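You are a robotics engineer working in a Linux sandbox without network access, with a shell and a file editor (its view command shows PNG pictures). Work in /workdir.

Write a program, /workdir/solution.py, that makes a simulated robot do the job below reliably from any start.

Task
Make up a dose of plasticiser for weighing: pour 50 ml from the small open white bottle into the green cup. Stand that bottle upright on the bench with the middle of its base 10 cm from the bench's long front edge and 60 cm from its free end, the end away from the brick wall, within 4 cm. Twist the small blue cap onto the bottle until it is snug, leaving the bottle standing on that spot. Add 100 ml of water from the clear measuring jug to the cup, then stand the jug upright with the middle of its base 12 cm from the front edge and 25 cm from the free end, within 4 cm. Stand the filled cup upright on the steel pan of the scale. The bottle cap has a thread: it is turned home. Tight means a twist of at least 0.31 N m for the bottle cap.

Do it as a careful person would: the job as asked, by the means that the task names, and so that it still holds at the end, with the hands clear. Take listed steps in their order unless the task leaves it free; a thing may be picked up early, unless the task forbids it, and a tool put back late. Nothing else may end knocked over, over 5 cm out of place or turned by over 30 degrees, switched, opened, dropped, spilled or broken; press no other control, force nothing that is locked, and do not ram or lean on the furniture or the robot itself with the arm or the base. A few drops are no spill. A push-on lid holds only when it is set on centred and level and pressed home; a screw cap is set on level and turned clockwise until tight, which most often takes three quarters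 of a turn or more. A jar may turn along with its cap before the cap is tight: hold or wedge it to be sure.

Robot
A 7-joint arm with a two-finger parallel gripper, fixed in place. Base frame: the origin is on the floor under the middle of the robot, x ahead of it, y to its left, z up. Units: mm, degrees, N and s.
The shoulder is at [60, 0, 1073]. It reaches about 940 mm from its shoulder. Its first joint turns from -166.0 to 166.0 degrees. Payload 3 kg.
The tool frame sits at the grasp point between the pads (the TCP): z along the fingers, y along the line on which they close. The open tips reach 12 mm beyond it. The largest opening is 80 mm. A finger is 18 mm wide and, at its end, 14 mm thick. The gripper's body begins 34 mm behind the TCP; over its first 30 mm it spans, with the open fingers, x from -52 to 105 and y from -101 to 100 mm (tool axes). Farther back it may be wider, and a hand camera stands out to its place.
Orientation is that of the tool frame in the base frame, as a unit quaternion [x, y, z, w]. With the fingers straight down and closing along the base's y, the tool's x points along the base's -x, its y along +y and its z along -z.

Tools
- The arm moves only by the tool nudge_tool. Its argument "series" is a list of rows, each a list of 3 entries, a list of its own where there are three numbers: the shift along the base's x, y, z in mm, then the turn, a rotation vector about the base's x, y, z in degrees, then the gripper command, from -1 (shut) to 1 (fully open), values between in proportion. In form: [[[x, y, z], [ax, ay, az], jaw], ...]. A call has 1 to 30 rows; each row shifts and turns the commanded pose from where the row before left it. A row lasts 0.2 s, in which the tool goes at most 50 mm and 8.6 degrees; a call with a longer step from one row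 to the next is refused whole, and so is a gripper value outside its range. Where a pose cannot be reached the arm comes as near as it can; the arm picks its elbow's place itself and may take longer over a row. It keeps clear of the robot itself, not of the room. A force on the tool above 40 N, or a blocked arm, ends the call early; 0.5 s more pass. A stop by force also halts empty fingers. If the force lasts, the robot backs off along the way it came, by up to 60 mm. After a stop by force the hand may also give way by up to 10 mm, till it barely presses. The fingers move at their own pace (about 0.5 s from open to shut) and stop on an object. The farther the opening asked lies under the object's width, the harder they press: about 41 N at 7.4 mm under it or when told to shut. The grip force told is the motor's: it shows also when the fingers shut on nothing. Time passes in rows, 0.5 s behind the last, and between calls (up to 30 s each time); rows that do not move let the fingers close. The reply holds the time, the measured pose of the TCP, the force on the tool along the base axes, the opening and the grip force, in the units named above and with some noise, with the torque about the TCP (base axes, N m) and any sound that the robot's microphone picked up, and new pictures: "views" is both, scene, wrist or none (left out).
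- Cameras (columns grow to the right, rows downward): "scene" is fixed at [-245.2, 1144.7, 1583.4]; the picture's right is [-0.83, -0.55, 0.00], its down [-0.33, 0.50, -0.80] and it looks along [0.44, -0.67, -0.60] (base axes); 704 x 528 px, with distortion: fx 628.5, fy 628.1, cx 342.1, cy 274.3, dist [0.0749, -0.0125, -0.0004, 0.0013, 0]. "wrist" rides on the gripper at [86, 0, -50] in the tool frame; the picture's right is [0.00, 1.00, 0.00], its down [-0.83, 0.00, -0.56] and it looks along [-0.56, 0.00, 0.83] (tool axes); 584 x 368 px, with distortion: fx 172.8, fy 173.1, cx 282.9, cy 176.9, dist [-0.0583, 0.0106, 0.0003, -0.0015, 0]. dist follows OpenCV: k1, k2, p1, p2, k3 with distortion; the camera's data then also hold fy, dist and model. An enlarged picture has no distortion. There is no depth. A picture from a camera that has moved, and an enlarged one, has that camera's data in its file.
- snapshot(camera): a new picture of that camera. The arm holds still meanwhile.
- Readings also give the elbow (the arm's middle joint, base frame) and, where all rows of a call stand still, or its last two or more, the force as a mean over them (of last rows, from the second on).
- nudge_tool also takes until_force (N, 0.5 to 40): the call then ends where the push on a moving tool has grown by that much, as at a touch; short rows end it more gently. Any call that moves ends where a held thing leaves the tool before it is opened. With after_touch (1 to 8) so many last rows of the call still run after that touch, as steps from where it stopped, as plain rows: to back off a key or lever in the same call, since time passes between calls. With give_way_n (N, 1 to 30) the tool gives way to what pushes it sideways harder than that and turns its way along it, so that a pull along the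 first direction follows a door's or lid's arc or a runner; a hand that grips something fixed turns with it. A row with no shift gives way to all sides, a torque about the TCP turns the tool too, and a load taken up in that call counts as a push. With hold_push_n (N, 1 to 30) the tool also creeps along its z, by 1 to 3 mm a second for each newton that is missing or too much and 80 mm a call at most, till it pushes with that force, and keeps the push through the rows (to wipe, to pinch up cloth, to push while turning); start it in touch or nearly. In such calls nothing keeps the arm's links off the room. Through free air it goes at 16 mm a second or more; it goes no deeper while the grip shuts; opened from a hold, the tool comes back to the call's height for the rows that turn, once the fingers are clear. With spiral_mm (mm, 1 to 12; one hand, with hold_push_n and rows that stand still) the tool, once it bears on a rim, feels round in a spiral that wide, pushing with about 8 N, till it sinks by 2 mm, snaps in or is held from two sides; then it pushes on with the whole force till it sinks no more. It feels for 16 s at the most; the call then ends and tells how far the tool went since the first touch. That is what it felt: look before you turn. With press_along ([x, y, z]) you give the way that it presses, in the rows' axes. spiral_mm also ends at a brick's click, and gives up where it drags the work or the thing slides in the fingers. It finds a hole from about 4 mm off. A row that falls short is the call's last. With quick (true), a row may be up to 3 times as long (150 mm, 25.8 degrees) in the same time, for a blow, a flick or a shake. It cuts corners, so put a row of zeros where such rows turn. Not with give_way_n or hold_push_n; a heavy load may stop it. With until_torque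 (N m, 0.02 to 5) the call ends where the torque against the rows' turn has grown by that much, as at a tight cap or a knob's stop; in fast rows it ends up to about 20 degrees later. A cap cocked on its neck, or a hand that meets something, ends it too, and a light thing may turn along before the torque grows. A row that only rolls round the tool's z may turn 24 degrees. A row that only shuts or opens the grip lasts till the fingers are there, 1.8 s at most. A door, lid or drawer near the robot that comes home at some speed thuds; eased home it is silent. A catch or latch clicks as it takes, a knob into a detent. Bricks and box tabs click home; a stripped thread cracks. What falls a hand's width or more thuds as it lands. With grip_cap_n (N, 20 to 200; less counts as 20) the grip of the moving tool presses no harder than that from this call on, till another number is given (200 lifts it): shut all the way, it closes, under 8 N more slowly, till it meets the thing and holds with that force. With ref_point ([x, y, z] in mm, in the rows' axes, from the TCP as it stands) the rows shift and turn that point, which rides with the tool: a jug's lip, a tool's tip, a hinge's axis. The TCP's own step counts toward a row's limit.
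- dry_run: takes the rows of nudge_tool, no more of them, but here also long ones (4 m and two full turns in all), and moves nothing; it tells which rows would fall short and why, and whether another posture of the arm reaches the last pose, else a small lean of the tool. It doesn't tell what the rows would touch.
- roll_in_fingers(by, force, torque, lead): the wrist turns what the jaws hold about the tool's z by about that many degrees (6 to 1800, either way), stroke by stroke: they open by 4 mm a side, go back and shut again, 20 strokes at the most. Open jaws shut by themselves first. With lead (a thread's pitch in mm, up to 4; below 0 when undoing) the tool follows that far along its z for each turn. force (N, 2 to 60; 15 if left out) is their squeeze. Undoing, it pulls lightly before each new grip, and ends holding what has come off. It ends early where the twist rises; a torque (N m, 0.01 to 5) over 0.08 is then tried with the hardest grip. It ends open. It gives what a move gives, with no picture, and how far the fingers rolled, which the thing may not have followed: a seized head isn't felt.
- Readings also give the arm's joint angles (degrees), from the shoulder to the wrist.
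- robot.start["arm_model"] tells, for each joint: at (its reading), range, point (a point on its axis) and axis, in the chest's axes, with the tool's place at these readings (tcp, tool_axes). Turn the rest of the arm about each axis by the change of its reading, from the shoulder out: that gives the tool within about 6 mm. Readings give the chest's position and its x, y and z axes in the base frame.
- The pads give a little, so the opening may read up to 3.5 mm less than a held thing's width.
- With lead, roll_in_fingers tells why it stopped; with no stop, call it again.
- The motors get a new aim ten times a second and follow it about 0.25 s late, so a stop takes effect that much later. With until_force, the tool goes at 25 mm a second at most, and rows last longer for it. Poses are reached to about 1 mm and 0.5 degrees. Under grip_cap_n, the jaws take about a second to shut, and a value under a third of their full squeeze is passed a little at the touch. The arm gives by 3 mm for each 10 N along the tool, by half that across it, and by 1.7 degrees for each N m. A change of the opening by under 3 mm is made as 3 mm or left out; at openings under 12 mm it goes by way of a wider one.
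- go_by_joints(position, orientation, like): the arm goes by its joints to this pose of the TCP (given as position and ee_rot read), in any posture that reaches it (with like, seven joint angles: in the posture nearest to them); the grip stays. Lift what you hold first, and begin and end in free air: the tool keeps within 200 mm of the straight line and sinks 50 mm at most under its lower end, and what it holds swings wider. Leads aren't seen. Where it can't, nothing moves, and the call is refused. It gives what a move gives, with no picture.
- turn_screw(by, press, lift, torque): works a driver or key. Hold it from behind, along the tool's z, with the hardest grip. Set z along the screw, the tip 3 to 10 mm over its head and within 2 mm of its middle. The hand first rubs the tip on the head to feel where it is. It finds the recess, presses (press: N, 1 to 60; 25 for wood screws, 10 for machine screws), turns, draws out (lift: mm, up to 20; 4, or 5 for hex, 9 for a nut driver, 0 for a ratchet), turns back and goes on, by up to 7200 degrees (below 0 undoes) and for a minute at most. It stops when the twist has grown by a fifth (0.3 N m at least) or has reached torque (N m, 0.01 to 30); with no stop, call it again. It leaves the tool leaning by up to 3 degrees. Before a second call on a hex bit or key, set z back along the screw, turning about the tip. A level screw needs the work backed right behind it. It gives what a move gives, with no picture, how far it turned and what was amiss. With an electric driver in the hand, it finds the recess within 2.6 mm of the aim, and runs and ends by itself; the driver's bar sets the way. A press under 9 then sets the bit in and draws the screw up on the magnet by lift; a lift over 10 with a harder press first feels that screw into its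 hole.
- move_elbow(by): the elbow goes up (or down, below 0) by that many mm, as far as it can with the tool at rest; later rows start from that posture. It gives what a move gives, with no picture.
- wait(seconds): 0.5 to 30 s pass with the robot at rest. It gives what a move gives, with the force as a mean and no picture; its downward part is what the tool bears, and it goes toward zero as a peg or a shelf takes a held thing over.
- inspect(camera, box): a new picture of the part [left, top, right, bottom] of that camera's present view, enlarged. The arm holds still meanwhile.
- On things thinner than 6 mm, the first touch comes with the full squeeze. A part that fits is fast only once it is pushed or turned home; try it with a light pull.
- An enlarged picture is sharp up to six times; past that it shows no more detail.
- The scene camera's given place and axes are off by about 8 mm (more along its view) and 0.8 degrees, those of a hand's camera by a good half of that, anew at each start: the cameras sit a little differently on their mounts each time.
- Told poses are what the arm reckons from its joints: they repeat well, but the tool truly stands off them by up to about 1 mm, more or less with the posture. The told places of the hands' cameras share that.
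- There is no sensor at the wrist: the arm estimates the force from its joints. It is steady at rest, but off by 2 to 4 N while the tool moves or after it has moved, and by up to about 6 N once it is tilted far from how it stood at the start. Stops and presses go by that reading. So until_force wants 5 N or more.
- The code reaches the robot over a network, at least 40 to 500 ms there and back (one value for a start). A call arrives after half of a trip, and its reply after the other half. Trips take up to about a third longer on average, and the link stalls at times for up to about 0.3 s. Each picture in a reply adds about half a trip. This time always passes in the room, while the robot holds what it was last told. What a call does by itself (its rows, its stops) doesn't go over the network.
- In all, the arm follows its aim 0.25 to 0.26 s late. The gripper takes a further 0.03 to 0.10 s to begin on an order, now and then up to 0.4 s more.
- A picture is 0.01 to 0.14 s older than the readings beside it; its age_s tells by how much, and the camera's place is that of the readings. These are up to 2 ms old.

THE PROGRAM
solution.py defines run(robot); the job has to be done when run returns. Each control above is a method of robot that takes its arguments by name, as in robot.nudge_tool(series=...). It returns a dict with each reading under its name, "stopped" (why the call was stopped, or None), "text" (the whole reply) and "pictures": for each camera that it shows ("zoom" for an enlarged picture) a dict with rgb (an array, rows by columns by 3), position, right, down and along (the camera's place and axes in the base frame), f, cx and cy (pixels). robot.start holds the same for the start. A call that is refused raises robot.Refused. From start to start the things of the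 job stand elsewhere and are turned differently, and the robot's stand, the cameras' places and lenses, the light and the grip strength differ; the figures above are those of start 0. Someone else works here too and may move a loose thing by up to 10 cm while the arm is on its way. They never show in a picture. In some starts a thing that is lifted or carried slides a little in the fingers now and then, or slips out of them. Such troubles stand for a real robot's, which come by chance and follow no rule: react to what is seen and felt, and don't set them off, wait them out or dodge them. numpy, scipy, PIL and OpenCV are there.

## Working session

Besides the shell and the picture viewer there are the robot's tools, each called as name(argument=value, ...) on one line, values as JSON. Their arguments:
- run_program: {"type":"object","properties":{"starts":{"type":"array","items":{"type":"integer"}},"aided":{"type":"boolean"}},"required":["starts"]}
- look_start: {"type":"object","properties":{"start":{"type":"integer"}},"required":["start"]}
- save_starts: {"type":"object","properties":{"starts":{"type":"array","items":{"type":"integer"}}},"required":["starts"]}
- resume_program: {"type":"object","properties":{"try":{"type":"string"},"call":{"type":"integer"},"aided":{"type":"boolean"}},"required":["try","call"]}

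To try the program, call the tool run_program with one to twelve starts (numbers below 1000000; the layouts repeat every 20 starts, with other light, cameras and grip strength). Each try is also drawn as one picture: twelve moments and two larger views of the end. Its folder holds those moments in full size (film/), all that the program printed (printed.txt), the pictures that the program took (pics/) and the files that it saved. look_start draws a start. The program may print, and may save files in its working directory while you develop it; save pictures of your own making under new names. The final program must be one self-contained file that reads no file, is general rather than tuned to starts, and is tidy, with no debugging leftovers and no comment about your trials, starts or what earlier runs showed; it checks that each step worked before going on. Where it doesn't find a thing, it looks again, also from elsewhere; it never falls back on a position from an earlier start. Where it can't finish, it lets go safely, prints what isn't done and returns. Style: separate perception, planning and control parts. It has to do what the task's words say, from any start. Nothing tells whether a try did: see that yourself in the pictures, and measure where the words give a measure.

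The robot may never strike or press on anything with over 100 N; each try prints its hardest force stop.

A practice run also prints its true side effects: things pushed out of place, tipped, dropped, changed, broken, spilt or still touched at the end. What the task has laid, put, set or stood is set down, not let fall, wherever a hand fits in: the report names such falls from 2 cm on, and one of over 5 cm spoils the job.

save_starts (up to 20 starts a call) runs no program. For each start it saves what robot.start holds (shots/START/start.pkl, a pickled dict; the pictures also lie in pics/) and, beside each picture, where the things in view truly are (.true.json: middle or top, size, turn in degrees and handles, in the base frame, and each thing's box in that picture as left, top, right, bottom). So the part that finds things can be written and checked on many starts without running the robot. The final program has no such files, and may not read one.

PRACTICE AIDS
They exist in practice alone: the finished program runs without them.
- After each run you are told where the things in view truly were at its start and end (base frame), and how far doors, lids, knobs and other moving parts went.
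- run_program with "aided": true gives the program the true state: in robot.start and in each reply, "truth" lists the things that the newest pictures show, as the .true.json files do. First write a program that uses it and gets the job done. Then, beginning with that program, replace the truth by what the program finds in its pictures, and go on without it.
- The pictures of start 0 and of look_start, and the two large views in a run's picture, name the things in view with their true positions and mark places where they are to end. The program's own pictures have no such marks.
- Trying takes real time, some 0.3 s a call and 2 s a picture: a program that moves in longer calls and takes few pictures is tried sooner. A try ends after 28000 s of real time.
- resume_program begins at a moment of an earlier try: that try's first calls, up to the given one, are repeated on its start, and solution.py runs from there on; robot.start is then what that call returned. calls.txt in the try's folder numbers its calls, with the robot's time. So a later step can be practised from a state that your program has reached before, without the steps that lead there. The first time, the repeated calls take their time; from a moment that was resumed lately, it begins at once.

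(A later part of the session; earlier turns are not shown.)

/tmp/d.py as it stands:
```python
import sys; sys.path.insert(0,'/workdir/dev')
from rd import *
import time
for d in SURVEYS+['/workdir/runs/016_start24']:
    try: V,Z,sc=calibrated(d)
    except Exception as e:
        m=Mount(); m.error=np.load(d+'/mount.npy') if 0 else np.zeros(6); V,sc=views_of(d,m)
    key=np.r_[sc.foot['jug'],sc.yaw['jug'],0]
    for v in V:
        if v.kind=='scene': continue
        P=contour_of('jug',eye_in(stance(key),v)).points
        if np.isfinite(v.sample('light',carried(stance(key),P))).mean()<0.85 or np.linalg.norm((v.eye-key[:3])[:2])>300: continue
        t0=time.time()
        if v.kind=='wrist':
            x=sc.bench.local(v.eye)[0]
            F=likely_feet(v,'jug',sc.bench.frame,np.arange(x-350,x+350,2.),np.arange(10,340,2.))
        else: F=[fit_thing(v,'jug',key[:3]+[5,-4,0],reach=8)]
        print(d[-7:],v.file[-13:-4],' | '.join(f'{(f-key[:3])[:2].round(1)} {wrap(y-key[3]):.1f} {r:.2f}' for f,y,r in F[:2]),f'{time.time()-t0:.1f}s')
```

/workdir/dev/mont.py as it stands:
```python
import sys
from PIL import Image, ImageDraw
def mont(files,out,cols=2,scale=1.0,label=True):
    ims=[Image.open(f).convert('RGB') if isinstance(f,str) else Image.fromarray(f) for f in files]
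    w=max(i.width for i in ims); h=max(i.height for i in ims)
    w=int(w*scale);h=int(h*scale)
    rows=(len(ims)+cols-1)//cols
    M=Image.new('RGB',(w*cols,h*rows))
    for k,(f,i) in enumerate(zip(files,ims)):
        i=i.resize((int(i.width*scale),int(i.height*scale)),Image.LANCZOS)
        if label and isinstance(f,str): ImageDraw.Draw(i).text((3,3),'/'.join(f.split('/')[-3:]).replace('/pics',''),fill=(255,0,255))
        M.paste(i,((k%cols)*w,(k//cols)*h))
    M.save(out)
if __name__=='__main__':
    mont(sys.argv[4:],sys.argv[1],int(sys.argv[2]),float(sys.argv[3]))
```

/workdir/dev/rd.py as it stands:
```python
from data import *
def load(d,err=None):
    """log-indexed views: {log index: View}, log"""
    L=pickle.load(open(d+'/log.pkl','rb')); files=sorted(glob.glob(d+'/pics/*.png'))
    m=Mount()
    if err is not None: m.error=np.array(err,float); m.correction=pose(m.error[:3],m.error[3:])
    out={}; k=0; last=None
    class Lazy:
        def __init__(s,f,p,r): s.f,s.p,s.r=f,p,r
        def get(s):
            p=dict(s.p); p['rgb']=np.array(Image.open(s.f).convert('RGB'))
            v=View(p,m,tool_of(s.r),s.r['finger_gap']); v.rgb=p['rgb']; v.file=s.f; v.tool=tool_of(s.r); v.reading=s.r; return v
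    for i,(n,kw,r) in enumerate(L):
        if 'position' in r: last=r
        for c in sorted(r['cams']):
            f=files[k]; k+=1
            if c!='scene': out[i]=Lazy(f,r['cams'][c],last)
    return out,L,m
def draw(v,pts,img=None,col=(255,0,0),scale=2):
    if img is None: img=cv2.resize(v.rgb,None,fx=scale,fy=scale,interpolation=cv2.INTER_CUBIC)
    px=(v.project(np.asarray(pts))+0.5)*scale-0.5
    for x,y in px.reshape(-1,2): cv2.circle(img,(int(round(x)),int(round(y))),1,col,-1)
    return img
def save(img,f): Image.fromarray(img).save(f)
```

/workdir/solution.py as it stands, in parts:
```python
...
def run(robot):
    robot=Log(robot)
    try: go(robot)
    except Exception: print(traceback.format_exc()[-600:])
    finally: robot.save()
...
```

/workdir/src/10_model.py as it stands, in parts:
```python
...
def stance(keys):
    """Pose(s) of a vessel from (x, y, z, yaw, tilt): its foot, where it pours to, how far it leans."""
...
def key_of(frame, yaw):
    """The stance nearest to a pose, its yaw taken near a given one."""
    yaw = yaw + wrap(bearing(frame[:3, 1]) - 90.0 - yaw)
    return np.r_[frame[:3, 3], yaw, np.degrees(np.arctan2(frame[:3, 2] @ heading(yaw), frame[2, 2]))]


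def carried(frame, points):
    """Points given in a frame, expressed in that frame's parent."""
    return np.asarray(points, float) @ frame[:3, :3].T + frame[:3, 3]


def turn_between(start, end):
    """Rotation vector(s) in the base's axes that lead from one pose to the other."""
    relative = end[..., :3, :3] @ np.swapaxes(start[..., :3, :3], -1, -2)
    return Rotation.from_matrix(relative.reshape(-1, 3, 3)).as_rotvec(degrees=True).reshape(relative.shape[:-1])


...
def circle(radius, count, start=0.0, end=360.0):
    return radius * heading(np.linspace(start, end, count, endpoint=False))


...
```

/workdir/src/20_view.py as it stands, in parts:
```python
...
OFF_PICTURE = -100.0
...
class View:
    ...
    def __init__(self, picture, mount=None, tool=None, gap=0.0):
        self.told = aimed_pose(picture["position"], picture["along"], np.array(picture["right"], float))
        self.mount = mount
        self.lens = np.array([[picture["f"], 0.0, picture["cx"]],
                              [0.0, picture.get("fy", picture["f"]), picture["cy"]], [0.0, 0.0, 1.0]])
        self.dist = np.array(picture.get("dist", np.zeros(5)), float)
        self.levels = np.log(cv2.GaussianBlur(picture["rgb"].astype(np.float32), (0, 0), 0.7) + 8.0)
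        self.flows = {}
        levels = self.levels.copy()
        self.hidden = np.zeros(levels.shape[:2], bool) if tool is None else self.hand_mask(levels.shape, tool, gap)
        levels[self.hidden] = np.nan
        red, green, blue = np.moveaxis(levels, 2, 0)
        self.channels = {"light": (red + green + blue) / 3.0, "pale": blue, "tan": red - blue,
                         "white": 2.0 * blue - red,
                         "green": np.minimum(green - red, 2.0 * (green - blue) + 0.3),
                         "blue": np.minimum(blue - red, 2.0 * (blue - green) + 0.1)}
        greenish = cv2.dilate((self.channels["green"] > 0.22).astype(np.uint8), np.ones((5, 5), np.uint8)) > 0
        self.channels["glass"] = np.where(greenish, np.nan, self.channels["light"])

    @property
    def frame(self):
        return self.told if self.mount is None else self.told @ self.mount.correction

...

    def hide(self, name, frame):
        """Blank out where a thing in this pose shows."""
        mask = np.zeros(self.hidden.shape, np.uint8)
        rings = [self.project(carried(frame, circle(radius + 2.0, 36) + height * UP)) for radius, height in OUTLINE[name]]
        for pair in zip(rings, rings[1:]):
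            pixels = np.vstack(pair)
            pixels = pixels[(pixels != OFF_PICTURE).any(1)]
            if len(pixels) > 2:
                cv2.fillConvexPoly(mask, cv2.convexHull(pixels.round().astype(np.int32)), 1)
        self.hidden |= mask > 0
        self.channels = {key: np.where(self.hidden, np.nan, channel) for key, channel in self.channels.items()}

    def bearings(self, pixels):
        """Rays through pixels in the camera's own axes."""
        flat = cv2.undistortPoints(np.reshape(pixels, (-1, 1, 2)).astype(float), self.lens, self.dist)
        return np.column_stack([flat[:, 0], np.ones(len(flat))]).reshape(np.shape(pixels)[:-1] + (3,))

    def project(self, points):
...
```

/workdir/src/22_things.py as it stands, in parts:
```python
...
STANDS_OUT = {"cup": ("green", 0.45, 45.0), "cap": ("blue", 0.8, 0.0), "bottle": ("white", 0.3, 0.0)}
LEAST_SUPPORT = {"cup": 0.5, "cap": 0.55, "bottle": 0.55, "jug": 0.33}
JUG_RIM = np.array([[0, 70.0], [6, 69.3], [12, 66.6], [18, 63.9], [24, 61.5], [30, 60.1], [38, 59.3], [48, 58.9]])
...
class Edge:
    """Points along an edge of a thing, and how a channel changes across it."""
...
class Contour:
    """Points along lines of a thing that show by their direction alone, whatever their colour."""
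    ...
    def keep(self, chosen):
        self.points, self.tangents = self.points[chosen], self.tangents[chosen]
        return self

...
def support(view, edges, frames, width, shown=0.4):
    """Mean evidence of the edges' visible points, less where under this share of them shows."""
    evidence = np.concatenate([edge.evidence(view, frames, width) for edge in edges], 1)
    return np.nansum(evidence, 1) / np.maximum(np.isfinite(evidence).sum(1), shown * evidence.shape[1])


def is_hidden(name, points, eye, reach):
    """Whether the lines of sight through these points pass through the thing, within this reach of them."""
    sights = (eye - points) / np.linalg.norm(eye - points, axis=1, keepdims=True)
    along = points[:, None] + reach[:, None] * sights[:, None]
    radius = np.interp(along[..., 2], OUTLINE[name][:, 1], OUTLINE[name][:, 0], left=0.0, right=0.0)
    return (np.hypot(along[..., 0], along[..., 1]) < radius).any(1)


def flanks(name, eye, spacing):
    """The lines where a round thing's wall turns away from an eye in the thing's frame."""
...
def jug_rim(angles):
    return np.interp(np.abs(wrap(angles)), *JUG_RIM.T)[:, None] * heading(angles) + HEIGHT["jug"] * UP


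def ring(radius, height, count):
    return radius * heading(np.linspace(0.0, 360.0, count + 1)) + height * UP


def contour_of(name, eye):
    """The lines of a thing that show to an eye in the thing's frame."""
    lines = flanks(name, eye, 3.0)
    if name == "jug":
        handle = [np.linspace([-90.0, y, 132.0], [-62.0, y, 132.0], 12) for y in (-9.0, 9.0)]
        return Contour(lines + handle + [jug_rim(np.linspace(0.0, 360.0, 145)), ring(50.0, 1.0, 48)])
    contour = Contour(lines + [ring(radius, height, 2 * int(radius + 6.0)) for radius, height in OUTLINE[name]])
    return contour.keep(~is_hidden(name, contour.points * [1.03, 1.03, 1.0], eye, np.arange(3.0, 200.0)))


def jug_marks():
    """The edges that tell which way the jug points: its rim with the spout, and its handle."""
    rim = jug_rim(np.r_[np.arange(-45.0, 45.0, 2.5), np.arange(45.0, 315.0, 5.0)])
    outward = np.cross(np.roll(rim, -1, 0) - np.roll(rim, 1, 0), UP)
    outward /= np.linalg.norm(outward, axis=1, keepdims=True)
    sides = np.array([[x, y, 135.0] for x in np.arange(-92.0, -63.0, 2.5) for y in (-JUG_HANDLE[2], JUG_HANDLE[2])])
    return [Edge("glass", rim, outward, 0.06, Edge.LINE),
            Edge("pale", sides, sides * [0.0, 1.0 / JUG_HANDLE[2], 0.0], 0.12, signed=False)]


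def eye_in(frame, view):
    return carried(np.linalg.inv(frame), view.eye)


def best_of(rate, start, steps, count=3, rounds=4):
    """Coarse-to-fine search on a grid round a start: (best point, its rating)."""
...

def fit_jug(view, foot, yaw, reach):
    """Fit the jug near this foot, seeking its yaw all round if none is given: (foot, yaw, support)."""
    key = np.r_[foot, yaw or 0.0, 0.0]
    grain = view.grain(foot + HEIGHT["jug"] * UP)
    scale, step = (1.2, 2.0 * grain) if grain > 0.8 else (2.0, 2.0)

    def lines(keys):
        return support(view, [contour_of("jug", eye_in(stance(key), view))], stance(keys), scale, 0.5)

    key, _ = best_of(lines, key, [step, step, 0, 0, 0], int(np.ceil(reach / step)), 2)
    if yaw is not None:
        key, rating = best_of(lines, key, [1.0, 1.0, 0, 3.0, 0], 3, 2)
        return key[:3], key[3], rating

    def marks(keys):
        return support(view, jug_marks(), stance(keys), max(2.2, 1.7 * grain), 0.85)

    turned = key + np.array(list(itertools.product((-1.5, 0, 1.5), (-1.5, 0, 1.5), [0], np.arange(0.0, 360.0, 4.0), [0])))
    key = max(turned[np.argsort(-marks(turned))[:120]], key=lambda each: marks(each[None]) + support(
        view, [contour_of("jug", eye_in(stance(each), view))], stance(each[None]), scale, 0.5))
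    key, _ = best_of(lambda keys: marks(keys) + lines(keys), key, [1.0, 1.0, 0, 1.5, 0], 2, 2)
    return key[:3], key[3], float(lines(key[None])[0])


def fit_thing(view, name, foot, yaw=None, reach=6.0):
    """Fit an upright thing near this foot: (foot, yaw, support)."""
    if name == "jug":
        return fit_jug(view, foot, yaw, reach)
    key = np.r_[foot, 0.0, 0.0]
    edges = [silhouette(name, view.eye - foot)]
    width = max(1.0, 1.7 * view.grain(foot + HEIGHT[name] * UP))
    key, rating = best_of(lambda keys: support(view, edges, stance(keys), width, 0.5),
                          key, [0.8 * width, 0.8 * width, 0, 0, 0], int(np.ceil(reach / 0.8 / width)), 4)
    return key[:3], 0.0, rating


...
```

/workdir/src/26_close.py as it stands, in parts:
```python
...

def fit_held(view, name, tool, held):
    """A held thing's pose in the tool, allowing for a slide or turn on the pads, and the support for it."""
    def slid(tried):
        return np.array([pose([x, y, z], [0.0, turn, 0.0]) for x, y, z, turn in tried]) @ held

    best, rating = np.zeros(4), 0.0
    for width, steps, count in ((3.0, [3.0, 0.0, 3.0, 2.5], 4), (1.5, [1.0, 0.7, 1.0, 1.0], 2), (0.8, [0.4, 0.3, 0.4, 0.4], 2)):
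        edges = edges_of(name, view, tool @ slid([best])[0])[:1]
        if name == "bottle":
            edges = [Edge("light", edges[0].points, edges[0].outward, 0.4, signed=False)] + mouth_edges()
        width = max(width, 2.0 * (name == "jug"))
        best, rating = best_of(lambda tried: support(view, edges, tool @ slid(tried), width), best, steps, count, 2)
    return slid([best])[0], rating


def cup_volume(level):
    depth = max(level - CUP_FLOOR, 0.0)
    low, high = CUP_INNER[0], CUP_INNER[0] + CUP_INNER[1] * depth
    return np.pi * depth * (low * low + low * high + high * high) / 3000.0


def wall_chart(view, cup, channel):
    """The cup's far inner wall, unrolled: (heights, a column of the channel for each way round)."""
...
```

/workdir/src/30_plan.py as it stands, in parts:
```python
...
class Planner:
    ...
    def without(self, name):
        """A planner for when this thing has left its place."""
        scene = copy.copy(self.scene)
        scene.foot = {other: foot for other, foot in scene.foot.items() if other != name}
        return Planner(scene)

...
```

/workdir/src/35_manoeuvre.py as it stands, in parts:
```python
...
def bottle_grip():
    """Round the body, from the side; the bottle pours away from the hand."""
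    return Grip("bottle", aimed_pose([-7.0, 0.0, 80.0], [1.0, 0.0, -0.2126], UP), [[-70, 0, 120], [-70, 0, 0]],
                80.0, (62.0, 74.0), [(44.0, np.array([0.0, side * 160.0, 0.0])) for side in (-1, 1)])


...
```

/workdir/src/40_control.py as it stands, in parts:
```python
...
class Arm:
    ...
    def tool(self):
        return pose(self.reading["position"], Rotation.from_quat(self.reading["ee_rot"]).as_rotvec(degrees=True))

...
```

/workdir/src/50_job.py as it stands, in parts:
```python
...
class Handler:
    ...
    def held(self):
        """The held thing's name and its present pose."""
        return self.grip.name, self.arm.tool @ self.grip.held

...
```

View /tmp/m.png

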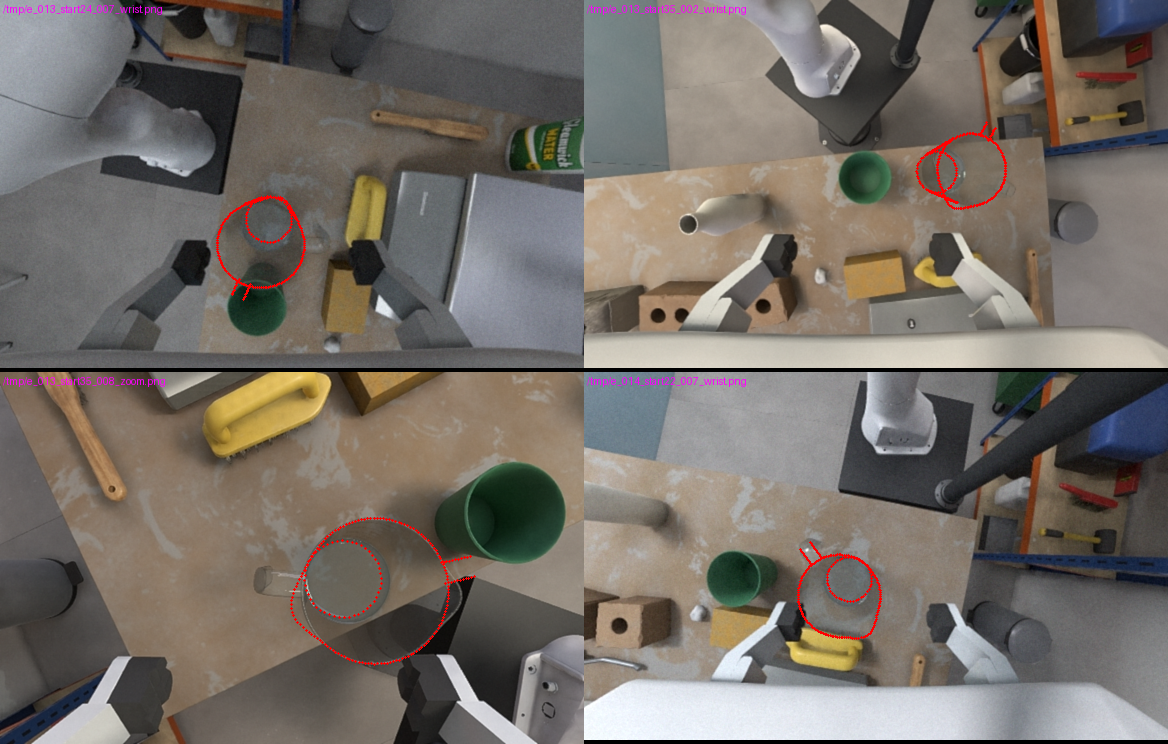

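```bash
cd /workdir; python3 - <<'E'
s=open('src/22_things.py').read()
a=s.index('def contour_of'); b=s.index('def jug_marks')
s=s[:a]+'''def jug_lines():
    handle = [np.linspace([-90.0, y, 132.0], [-62.0, y, 132.0], 12) for y in (-9.0, 9.0)]
    return handle + [jug_rim(np.linspace(0.0, 360.0, 145)), ring(50.0, 1.0, 48)]


def contour_of(name, eye):
    """The lines of a thing that show to an eye in the thing's frame."""
    if name == "jug":
        return Contour(flanks(name, eye, 3.0) + jug_lines())
    contour = Contour(flanks(name, eye, 3.0) + [ring(radius, height, 2 * int(radius + 6.0)) for radius, height in OUTLINE[name]])
    return contour.keep(~is_hidden(name, contour.points * [1.03, 1.03, 1.0], eye, np.arange(3.0, 200.0)))


'''+s[b:]
a=s.index('def fit_jug'); b=s.index('def fit_thing')
s=s[:a]+'''def fit_jug(view, foot, yaw, reach):
    """Fit the jug near this foot, seeking its yaw all round if none is given: (foot, yaw, support)."""
    key = np.r_[foot, yaw or 0.0, 0.0]
    grain = view.grain(foot + HEIGHT["jug"] * UP)
    scale, step = (1.2, 2.0 * grain) if grain > 0.8 else (2.0, 2.0)

    def lines(keys):
        return support(view, [contour_of("jug", eye_in(stance(key), view))], stance(keys), scale, 0.5)

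    def all_round(keys):
        return (support(view, jug_marks(), stance(keys), max(2.2, 1.7 * grain), 0.85)
                + 1.5 * support(view, [Contour(jug_lines())], stance(keys), scale, 0.85))

    key, _ = best_of(lines, key, [step, step, 0, 0, 0], int(np.ceil(reach / step)), 2)
    if yaw is None:
        shifts = np.arange(-2.0, 2.5) * 0.9 * step
        turned = key + np.array(list(itertools.product(shifts, shifts, [0.0], np.arange(0.0, 360.0, 5.0), [0.0])))
        key, _ = best_of(all_round, turned[np.argmax(all_round(turned))], [1.0, 1.0, 0, 1.5, 0], 2, 2)
    else:
        key, _ = best_of(lines, key, [1.0, 1.0, 0, 3.0, 0], 3, 2)
    return key[:3], key[3], float(lines(key[None])[0])


'''+s[b:]
open('src/22_things.py','w').write(s)
s=open('src/20_view.py').read()
s=s.replace('''        greenish = cv2.dilate((self.channels["green"] > 0.22).astype(np.uint8), np.ones((5, 5), np.uint8)) > 0
        self.channels["glass"] = np.where(greenish, np.nan, self.channels["light"])
''','')
a=s.index('    def hide('); b=s.index('    def bearings')
s=s[:a]+'''    def blank(self, mask):
        self.hidden |= mask > 0
        self.channels = {key: np.where(self.hidden, np.nan, channel) for key, channel in self.channels.items()}

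    def hide_green(self):
        self.blank(cv2.dilate((self.channels["green"] > 0.22).astype(np.uint8), np.ones((7, 7), np.uint8)))

    def hide(self, name, frame):
        """Blank out where a thing in this pose shows."""
        mask = np.zeros(self.hidden.shape, np.uint8)
        rings = [self.project(carried(frame, circle(radius + 2.0, 36) + height * UP)) for radius, height in OUTLINE[name]]
        for pair in zip(rings, rings[1:]):
            pixels = np.vstack(pair)
            pixels = pixels[(pixels != OFF_PICTURE).any(1)]
            if len(pixels) > 2:
                cv2.fillConvexPoly(mask, cv2.convexHull(pixels.round().astype(np.int32)), 1)
        self.blank(mask)

'''+s[b:]
s=s.replace('''    def blank(self, mask):
        self.hidden |= mask > 0
        self.channels = {key: np.where(self.hidden, np.nan, channel) for key, channel in self.channels.items()}

    def hide_green(self):
        self.blank(cv2''','''    def without(self, mask):
        """This view with some pixels blanked out."""
        view = copy.copy(self)
        view.hidden = self.hidden | (mask > 0)
        view.channels = {key: np.where(view.hidden, np.nan, channel) for key, channel in self.channels.items()}
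        return view

    def without_green(self):
        return self.without(cv2''').replace('''    def hide(self, name, frame):
        """Blank out where a thing in this pose shows."""''','''    def without_thing(self, name, frame):
        """This view but for where a thing in this pose shows."""''').replace('        self.blank(mask)\n','        return self.without(mask)\n')
open('src/20_view.py','w').write(s)
s=open('src/22_things.py').read()
s=s.replace('Edge("glass", rim','Edge("light", rim').replace('return fit_jug(view, foot, yaw, reach)','return fit_jug(view.without_green(), foot, yaw, reach)')
s=s.replace('''    if name == "jug":
        for radius, height in ((JUG''','''    if name == "jug":
        view = view.without_green()
        for radius, height in ((JUG''')
open('src/22_things.py','w').write(s)
E
python3 /tmp/d.py
```

```text
start24 007_wrist [-0.8 -0.4] -0.1 0.58 | [212.   78.6] -50.6 0.31 1.4s
start24 027_wrist [ 0.8 -0.4] -1.0 0.50 | [ 235.3 -348.2] 156.1 0.19 1.4s
start24 /028_zoom [1.  0.6] -0.4 0.49 0.2s
start35 000_wrist [-1.2 -1.2] -0.6 0.50 | [147.1 194.7] 177.6 0.23 1.3s
start35 002_wrist [ 0.2 -1.7] 87.9 0.50 | [266.   81.5] 110.6 0.24 1.4s
start35 /003_zoom [ 0.7 -0.8] -0.6 0.59 0.2s
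start35 007_wrist [-0.5 -0.5] 0.0 0.55 | [133.8 215.3] -178.5 0.25 1.4s
start35 /008_zoom [-0.5 -1.3] 0.0 0.64 0.2s
start35 028_wrist [-0.8 -0.8] 1.5 0.58 | [172.6  -2.8] 33.5 0.19 1.3s
start35 /029_zoom [-0.6 -1.4] 1.2 0.60 0.2s
start21 002_wrist [-0.4 -1.7] 1.5 0.44 | [190.4  14.6] 109.1 0.27 1.3s
start21 007_wrist [0.2 0.2] 0.0 0.56 | [-281.7 -145.3] -120.9 0.37 1.4s
start21 /008_zoom [-0.2  0. ] 0.6 0.58 0.2s
start21 023_wrist [0.4 1.3] -0.9 0.55 | [169.9  11.5] 45.0 0.36 1.4s
start21 /024_zoom [0.  1.2] -0.6 0.49 0.2s
start22 002_wrist [0.7 0.2] -0.5 0.45 | [437.2 -52.6] -97.9 0.23 1.3s
start22 007_wrist [-1.5 -0.4] 0.0 0.66 | [-324.5 -157.2] 178.6 0.35 1.3s
start22 /008_zoom [-1.1  0.1] -0.5 0.48 0.2s
start22 026_wrist [-0.4 -0.1] 0.4 0.58 | [-295.3 -114.6] 85.6 0.36 1.3s
start22 /027_zoom [ 0.  -0.2] 1.0 0.48 0.2s
start23 000_wrist [ 0.5 -0.3] 155.6 0.52 | [-81.4 200.4] -30.0 0.23 1.4s
start23 002_wrist [ 1.9 -0.6] 0.0 0.58 | [37.3 91.8] -55.6 0.31 1.4s
start23 /003_zoom [ 2.3 -0.7] 0.6 0.60 0.2s
start23 007_wrist [ 1.8 -0.5] 0.6 0.48 | [-365.  -104.4] 145.6 0.36 1.3s
start23 /008_zoom [ 1.3 -0.2] 4.7 0.48 0.2s
start23 026_wrist [ 1.2 -0.4] -0.6 0.56 | [-53.3 203.6] 127.4 0.22 1.4s
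start23 /027_zoom [ 1.2 -0.6] -0.6 0.51 0.2s
start26 002_wrist [ 1.  -0.6] 0.0 0.49 | [-11.7 209.9] -32.1 0.22 1.3s
start26 005_wrist [1.2 0.1] -1.2 0.56 | [-362.9  -96.6] -137.4 0.38 1.3s
start26 /006_zoom [1.4 0.6] -0.6 0.57 0.2s
start26 023_wrist [ 0.8 -0.6] 0.0 0.62 | [-53.5 220.6] 43.2 0.18 1.2s
start26 /024_zoom [ 1.4 -0.4] -0.6 0.56 0.2s
start27 002_wrist [-0.8 -1.4] 0.6 0.53 | [ -1.1 211.1] -33.5 0.25 1.3s
start27 007_wrist [-0.2  1.4] -2.1 0.52 | [-84.2 205.1] -106.4 0.34 1.3s
start27 /008_zoom [0.1 1.6] 0.0 0.57 0.2s
start27 028_wrist [-1.2  1.6] 0.0 0.59 | [ -0.  207.4] -55.6 0.22 1.3s
start27 /029_zoom [-1.   1.2] 0.0 0.53 0.2s
start29 000_wrist [ 0.1 -1. ] -0.6 0.54 | [110.4 181. ] 171.5 0.30 1.2s
start29 002_wrist [ 0.1 -1.2] 0.9 0.52 | [ 26.4 107.8] -69.1 0.21 1.3s
start29 005_wrist [ 0.3 -0.5] 0.6 0.51 | [-364.8 -105.5] 139.1 0.37 1.3s
start29 /006_zoom [ 0.2 -0.3] 0.0 0.58 0.2s
start29 024_wrist [ 0.3 -1. ] 0.0 0.60 | [-52.3 197.9] -45.9 0.16 1.2s
start29 /025_zoom [ 0.8 -0.8] 0.6 0.54 0.2s
start31 002_wrist [-1.5 -0.6] 13.0 0.37 | [119.1 -60.4] 13.9 0.24 1.3s
start31 007_wrist [-0.8  1.5] 0.4 0.61 | [152.7 128.7] 65.6 0.33 1.3s
start31 /008_zoom [-1.   1.7] 0.6 0.61 0.2s
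start31 025_wrist [-0.9 -0.2] -0.6 0.60 | [ 82.8 191.4] 101.5 0.14 1.3s
start31 /027_zoom [-0.4 -0.4] 0.0 0.58 0.2s
start32 009_wrist [-0.5 -1.2] -1.1 0.60 | [-199.4 -141.8] 109.5 0.35 1.2s
start32 /010_zoom [-0.7 -0.5] -0.5 0.63 0.2s
start32 026_wrist [-0.9 -0.1] 0.4 0.56 | [0.  0.3] -1.3 0.55 1.3s
start32 /027_zoom [-1.2 -0.4] -1.1 0.52 0.2s
start38 002_wrist [-1.6  0.3] -1.1 0.45 | [-19.6 262.3] -107.8 0.22 1.2s
start38 006_wrist [-1.  -0.1] 0.1 0.53 | [-382.4  -43.6] 135.9 0.38 1.3s
start38 /007_zoom [-1.3  0.2] 0.0 0.51 0.2s
start38 025_wrist [-1.1 -1.2] 1.5 0.57 | [-64.4 237.1] -130.5 0.19 1.2s
start38 /026_zoom [-1.2 -0.6] 0.9 0.52 0.2s
start39 008_wrist [-0.8 -0.5] -0.6 0.60 | [-64.3 238.9] 168.5 0.36 1.2s
start39 /009_zoom [-0.3 -0.4] -0.1 0.57 0.2s
start39 028_wrist [-1.4 -1. ] -0.4 0.58 | [  1.  224.7] -133.0 0.21 1.4s
start39 /029_zoom [-1.8 -1. ] -0.7 0.61 0.2s
start24 011_wrist [-3.2 -4.9] 0.5 0.48 | [-91.7 415.6] -99.5 0.32 1.4s
start24 017_wrist [-59.4 497.5] -107.4 0.41 | [220.6 120.5] -138.9 0.36 1.3s
start24 /018_zoom [0.4 0. ] 0.5 0.52 0.2s
start24 /021_zoom [0.4 0. ] 0.5 0.51 0.2s
start24 041_wrist [1.6 1.9] -1.0 0.56 | [218.5  80.1] -144.5 0.21 1.3s
start24 /042_zoom [1.4 1.6] -0.1 0.54 0.2s
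start24 /043_zoom [1.6 2. ] -0.4 0.54 0.2s
start24 049_wrist [-4.6  4.7] -0.6 0.41 | [212.9 -84.5] 116.4 0.24 1.3s
```

```bash
cd /workdir; python3 - <<'E'
s=open('src/22_things.py').read()
s=s.replace('"jug": 0.33}','"jug": 0.4}')
open('src/22_things.py','w').write(s)
s=open('src/26_close.py').read()
a=s.index('def fit_held'); b=s.index('def cup_volume')
s=s[:a]+'''def fit_held(view, name, tool, held):
    """A held thing's pose in the tool, allowing for a slide or turn on the pads: (pose, support, gain in support)."""
    def slid(tried):
        frames = np.tile(np.eye(4), (len(tried), 1, 1))
        frames[:, :3, :3] = Rotation.from_rotvec(tried[:, 3:] * [0.0, 1.0, 0.0], degrees=True).as_matrix()
        frames[:, :3, 3] = tried[:, :3]
        return frames @ held

    def rater(near, scale):
        contour = contour_of(name, eye_in(tool @ slid(near[None])[0], view))
        return lambda tried: support(view, [contour], tool @ slid(tried), scale, 0.3)

    still = np.zeros(4)
    found = [best_of(rater(still, 6.0), still, [2.5, 0.0, 2.5, 2.5], 5, 1)[0], still]
    for scale, steps in ((2.5, [1.0, 0.6, 1.0, 0.8]), (1.2, [0.35, 0.3, 0.35, 0.3])):
        found = [best_of(rater(each, scale), each, steps, 2, 1)[0] for each in found]
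    ratings = [float(rater(each, 1.2)(each[None])[0]) for each in found + [still]]
    best = int(np.argmax(ratings[:2]))
    return slid(found[best][None])[0], ratings[best], ratings[best] - ratings[2]


'''+s[b:]
open('src/26_close.py','w').write(s)
E
cat > /tmp/f.py <<'E'
import sys; sys.path.insert(0,'/workdir/dev')
from rd import *
import time,subprocess
def show(V,ids,name,held,tag,pics=()):
    ref=held; fs=[]
    for i in ids:
        v=V[i].get(); t0=time.time(); f,r,g=fit_held(v,name,v.tool,ref); d=f@np.linalg.inv(held)
        print(tag,i,round(key_of(v.tool@held,0)[4]),d[:3,3].round(1),round(turn_between(held,f)[1],1),round(r,2),'gain',round(g,2),f'{time.time()-t0:.1f}s')
        if i==ids[0] or g>0.08: ref=f
        if i in pics: save(draw(v,carried(v.tool@f,contour_of(name,eye_in(v.tool@f,v)).points),scale=1),f'/tmp/k{tag}{i}.png'); fs.append(f'/tmp/k{tag}{i}.png')
    return fs
V,L,m=load('/workdir/runs/015_start21',[2.49,4.76,5.72,-0.69,0.45,0.26])
fs=show(V,(50,53,65,67,79,81,93,95,107,109,121,123,135,137,149,151,155),'bottle',bottle_grip().held,'b',(50,109))
for d in ('016_start21','016_start26'):
    d='/workdir/runs/'+d
    V,L,m=load(d,np.load(d+'/mount.npy')); held=np.load(d+'/held.npy')
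    ids=[i for i in V if L[i][0]=='snapshot' and 3<V[i].r['finger_gap']<7]
    fs+=show(V,ids,'jug',held,'j'+d[-2:],ids[:1])
    ids=[i for i in V if L[i][0]=='snapshot' and 0.5<V[i].r['finger_gap']<=3]
    if ids: fs+=show(V,ids,'cup',np.load(d+'/held_cup.npy'),'c'+d[-2:],ids[:2])
subprocess.run(['python3','/workdir/dev/mont.py','/tmp/m.png','3','1']+fs[:9])
E
python3 /tmp/f.py
```

```text
b 50 0 [ 1.   1.2 -4. ] -0.9 0.67 gain 0.41 0.5s
b 53 44 [ 1.3  1.2 -3.6] -0.9 0.53 gain 0.09 0.4s
b 65 70 [ 2.3  0.9 -4.3] -1.4 0.57 gain 0.14 0.4s
b 67 44 [-0.2  1.2 -3.7] -0.9 0.52 gain 0.15 0.3s
b 79 74 [ 0.5  0.9 -4.4] -1.5 0.54 gain 0.08 0.3s
b 81 44 [ 1.5  0.6 -4.5] -1.5 0.54 gain 0.2 0.2s
b 93 77 [ 0.8  1.2 -5.1] -1.7 0.56 gain 0.13 0.3s
b 95 44 [ 1.1  1.2 -4.4] -1.1 0.55 gain 0.08 0.2s
b 107 80 [ 0.6  1.5 -5. ] -2.1 0.55 gain 0.04 0.2s
b 109 44 [ 0.1  0.9 -4.4] -1.1 0.53 gain 0.08 0.2s
b 121 82 [ 1.1  0.9 -4.4] -0.8 0.58 gain 0.18 0.2s
b 123 44 [ 0.8  1.2 -3.8] -0.6 0.52 gain 0.18 0.2s
b 135 84 [ 1.1  1.2 -4.4] -0.8 0.59 gain 0.11 0.2s
b 137 44 [ 1.4  1.2 -3.1] 0.6 0.51 gain 0.12 0.2s
b 149 85 [ 0.8  0.9 -4.4] -0.8 0.57 gain 0.12 0.2s
b 151 44 [ 0.5  0.9 -4.4] -1.3 0.45 gain 0.02 0.2s
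b 155 1 [ 1.1  1.2 -5.5] -2.2 0.66 gain 0.07 0.2s
j21 52 0 [ 1.7 -0.3 -0. ] -0.5 0.5 gain 0.09 0.4s
j21 55 0 [ 1.4 -2.1 -0.7] -0.2 0.48 gain 0.05 0.4s
j21 64 50 [ 1.2 -1.2 -1. ] -0.2 0.53 gain 0.06 0.3s
j21 66 0 [ 0.3 -2.1  0. ] -1.0 0.48 gain 0.08 0.4s
j21 75 58 [ 1.7 -1.5 -1.7] -0.7 0.5 gain 0.07 0.3s
j21 77 0 [ 0.7 -2.1 -0.3] -1.3 0.47 gain 0.05 0.3s
j21 86 62 [ 1.5 -2.1 -1.3] -1.4 0.52 gain 0.14 0.3s
j21 88 0 [ 1.9 -1.8 -0.7] -1.6 0.47 gain 0.06 0.3s
j21 97 65 [ 1.6 -1.5 -1.3] -1.6 0.52 gain 0.01 0.4s
j21 99 0 [ 1.4 -1.5 -0.3] -2.0 0.48 gain 0.13 0.4s
j21 108 68 [ 1.4 -0.9 -1.3] -2.2 0.51 gain 0.08 0.4s
j21 110 0 [ 1.4 -1.8 -0.6] -3.0 0.51 gain 0.08 0.4s
j21 119 70 [ 1.8 -1.5 -1.6] -2.5 0.48 gain 0.07 0.4s
j21 121 0 [ 2.1 -1.5 -1.6] -3.3 0.5 gain 0.1 0.4s
j21 130 72 [ 1.8 -2.1 -2. ] -2.8 0.46 gain 0.01 0.4s
j21 132 0 [ 2.5 -2.1  0.1] -3.8 0.5 gain 0.08 0.3s
j21 135 0 [ 1.8 -0.3 -0.1] -5.1 0.5 gain 0.08 0.3s
c21 162 0 [-12.8  -1.5  15.2] -0.2 0.59 gain 0.4 0.3s
c21 164 0 [-18.7  -0.3  28.3] 5.9 0.55 gain 0.09 0.3s
j26 42 0 [ 0.7 -0.   0.6] 0.6 0.49 gain 0.05 0.4s
j26 45 0 [ 1.  -0.6  0.3] 0.4 0.54 gain 0.01 0.4s
j26 54 49 [-0.2  0.6  2.2] -5.6 0.55 gain 0.38 0.4s
j26 56 0 [ 1.5 -1.2  1.9] -6.2 0.52 gain 0.08 0.4s
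j26 65 58 [-0.4 -1.2  5.2] -7.9 0.53 gain 0.34 0.5s
j26 67 0 [-0.1 -2.4  5.5] -8.7 0.57 gain 0.05 0.5s
j26 76 62 [-1.3 -1.8  2.3] -21.4 0.34 gain 0.23 0.5s
j26 78 0 [-1.4 -1.2 10.2] -15.8 0.5 gain 0.17 0.5s
j26 87 65 [-1.3 -1.8  8.9] -13.9 0.52 gain 0.07 0.5s
j26 89 0 [-2.  -1.2  9.2] -17.1 0.49 gain 0.05 0.5s
j26 98 68 [-1.6 -2.1  8.6] -15.2 0.51 gain 0.04 0.5s
j26 100 0 [-1.6 -1.5  9.9] -18.6 0.48 gain 0.04 0.4s
j26 109 70 [-1.6 -2.1  8.5] -16.8 0.51 gain 0.13 0.3s
j26 111 0 [-2.4 -1.5  9.8] -20.4 0.48 gain 0.04 0.4s
j26 120 72 [-2.1 -2.1  8.8] -18.1 0.51 gain 0.11 0.4s
j26 122 0 [-1.1 -2.4  9. ] -20.4 0.47 gain 0.02 0.4s
j26 131 74 [-1.7 -1.8  8.4] -20.3 0.52 gain 0.11 0.4s
j26 133 0 [-0.  -1.2  9.4] -20.5 0.49 gain 0.03 0.3s
j26 142 76 [-2.1 -1.8  8.7] -21.3 0.49 gain 0.03 0.4s
j26 144 0 [-1.1 -2.1  8.7] -21.3 0.5 gain -0.0 0.4s
j26 153 78 [-2.3 -2.4  7.3] -22.2 0.5 gain 0.18 0.4s
j26 155 1 [-2.  -2.1  7.6] -23.2 0.5 gain -0.01 0.4s
j26 164 80 [-3.4 -1.8  7.6] -23.5 0.5 gain 0.11 0.4s
j26 166 0 [-0.9 -2.4  8.2] -24.5 0.52 gain 0.05 0.4s
j26 169 0 [-0.8 -1.8  8.9] -23.7 0.54 gain 0.1 0.3s
c26 198 0 [-14.8   0.6  14.2] -0.3 0.56 gain 0.45 0.3s
c26 200 0 [-18.4   1.2  22.1] 4.1 0.66 gain 0.18 0.3s
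```

View /tmp/m.png

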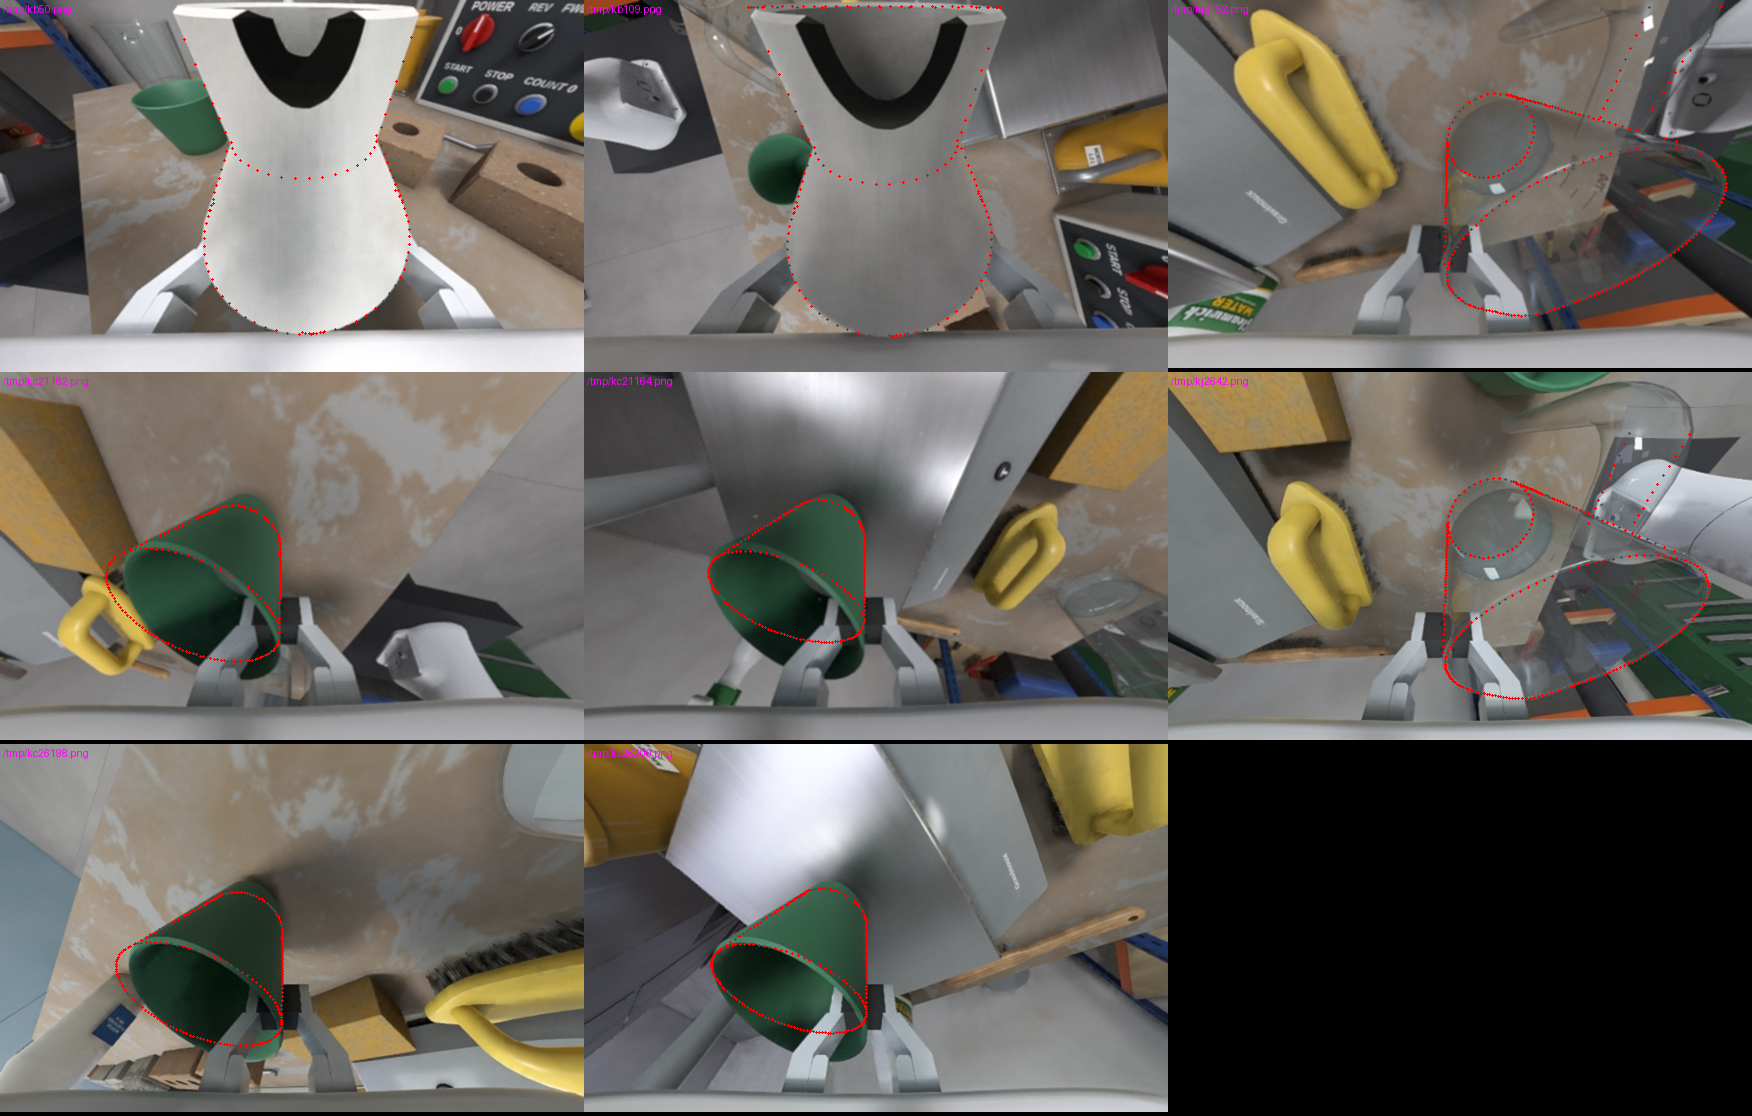

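```bash
cd /workdir; cat > /tmp/g.py <<'E'
import sys; sys.path.insert(0,'/workdir/dev')
from rd import *
import subprocess
fs=[]
for d,ids in (('016_start21',(162,164)),('016_start26',(198,200))):
    d='/workdir/runs/'+d
    V,L,m=load(d,np.load(d+'/mount.npy')); held=np.load(d+'/held_cup.npy')
    print(np.linalg.inv(held).round(2))
    for i in ids:
        v=V[i].get(); print(i,v.reading['finger_gap'],v.reading['gripper_force'],[(t['centre'],t['tilt']) for t in L[i][2].get('truth',[]) if 'cup' in t['name']],carried(v.tool@held,[0,0,42.5]).round(1))
        def slid(t):
            f=np.tile(np.eye(4),(len(t),1,1)); f[:,:3,3]=t[:,:3]; f[:,:3,:3]=Rotation.from_rotvec(t[:,3:6],degrees=True).as_matrix(); return f@held
        img=draw(v,carried(v.tool@held,contour_of('cup',eye_in(v.tool@held,v)).points),scale=2)
        best=np.zeros(6)
        for sc,st,c in ((6,[0,0,0,3,3,3],4),(3,[1,1,1,1,1,1],1),(2,[1,1,1,1,1,1],1),(1.2,[.5]*6,1),(1.2,[.5]*6,1)):
            C=contour_of('cup',eye_in(v.tool@slid(best[None])[0],v))
            best,r=best_of(lambda t:support(v,[C],v.tool@slid(t),sc,0.3),best,st,c,1)
        print(best,r); f=v.tool@slid(best[None])[0]
        draw(v,carried(f,C.points),img,(0,255,255)); save(img[150:,150:800],f'/tmp/k{i}.png'); fs.append(f'/tmp/k{i}.png')
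subprocess.run(['python3','/workdir/dev/mont.py','/tmp/m.png','2','1']+fs)
E
python3 /tmp/g.py
```

```text
[[ 0.    0.99 -0.15 49.16]
 [ 1.   -0.    0.    0.  ]
 [-0.   -0.15 -0.99 73.  ]
 [ 0.    0.    0.    1.  ]]
162 3.0 32.7 [([310.0, 423.0, 905.0], 0)] [309.9 422.8 904.2]
[  0.5   2.5  -1.    6.5   3.  -14.5] 0.4412296783477772
164 3.0 32.8 [([175.0, 831.0, 1029.0], 0)] [ 175.2  832.5 1028.5]
[ -1.    1.    1.    3.5 -10.5  -5.5] 0.3191984824511831
[[ 0.    0.99 -0.15 49.16]
 [ 1.   -0.    0.    0.  ]
 [-0.   -0.15 -0.99 73.  ]
 [ 0.    0.    0.    1.  ]]
198 1.9 23.2 [([218.0, 349.0, 904.0], 1)] [218.6 348.2 904.6]
[ -1.    3.    1.5  -9.   -9.5 -12.5] 0.4590028905313974
200 1.9 23.8 [([89.0, 778.0, 1028.0], 1)] [  89.9  778.4 1027.9]
[ -2.5  -0.5   2.   12.  -12.   -2.5] 0.3781169924013651
```

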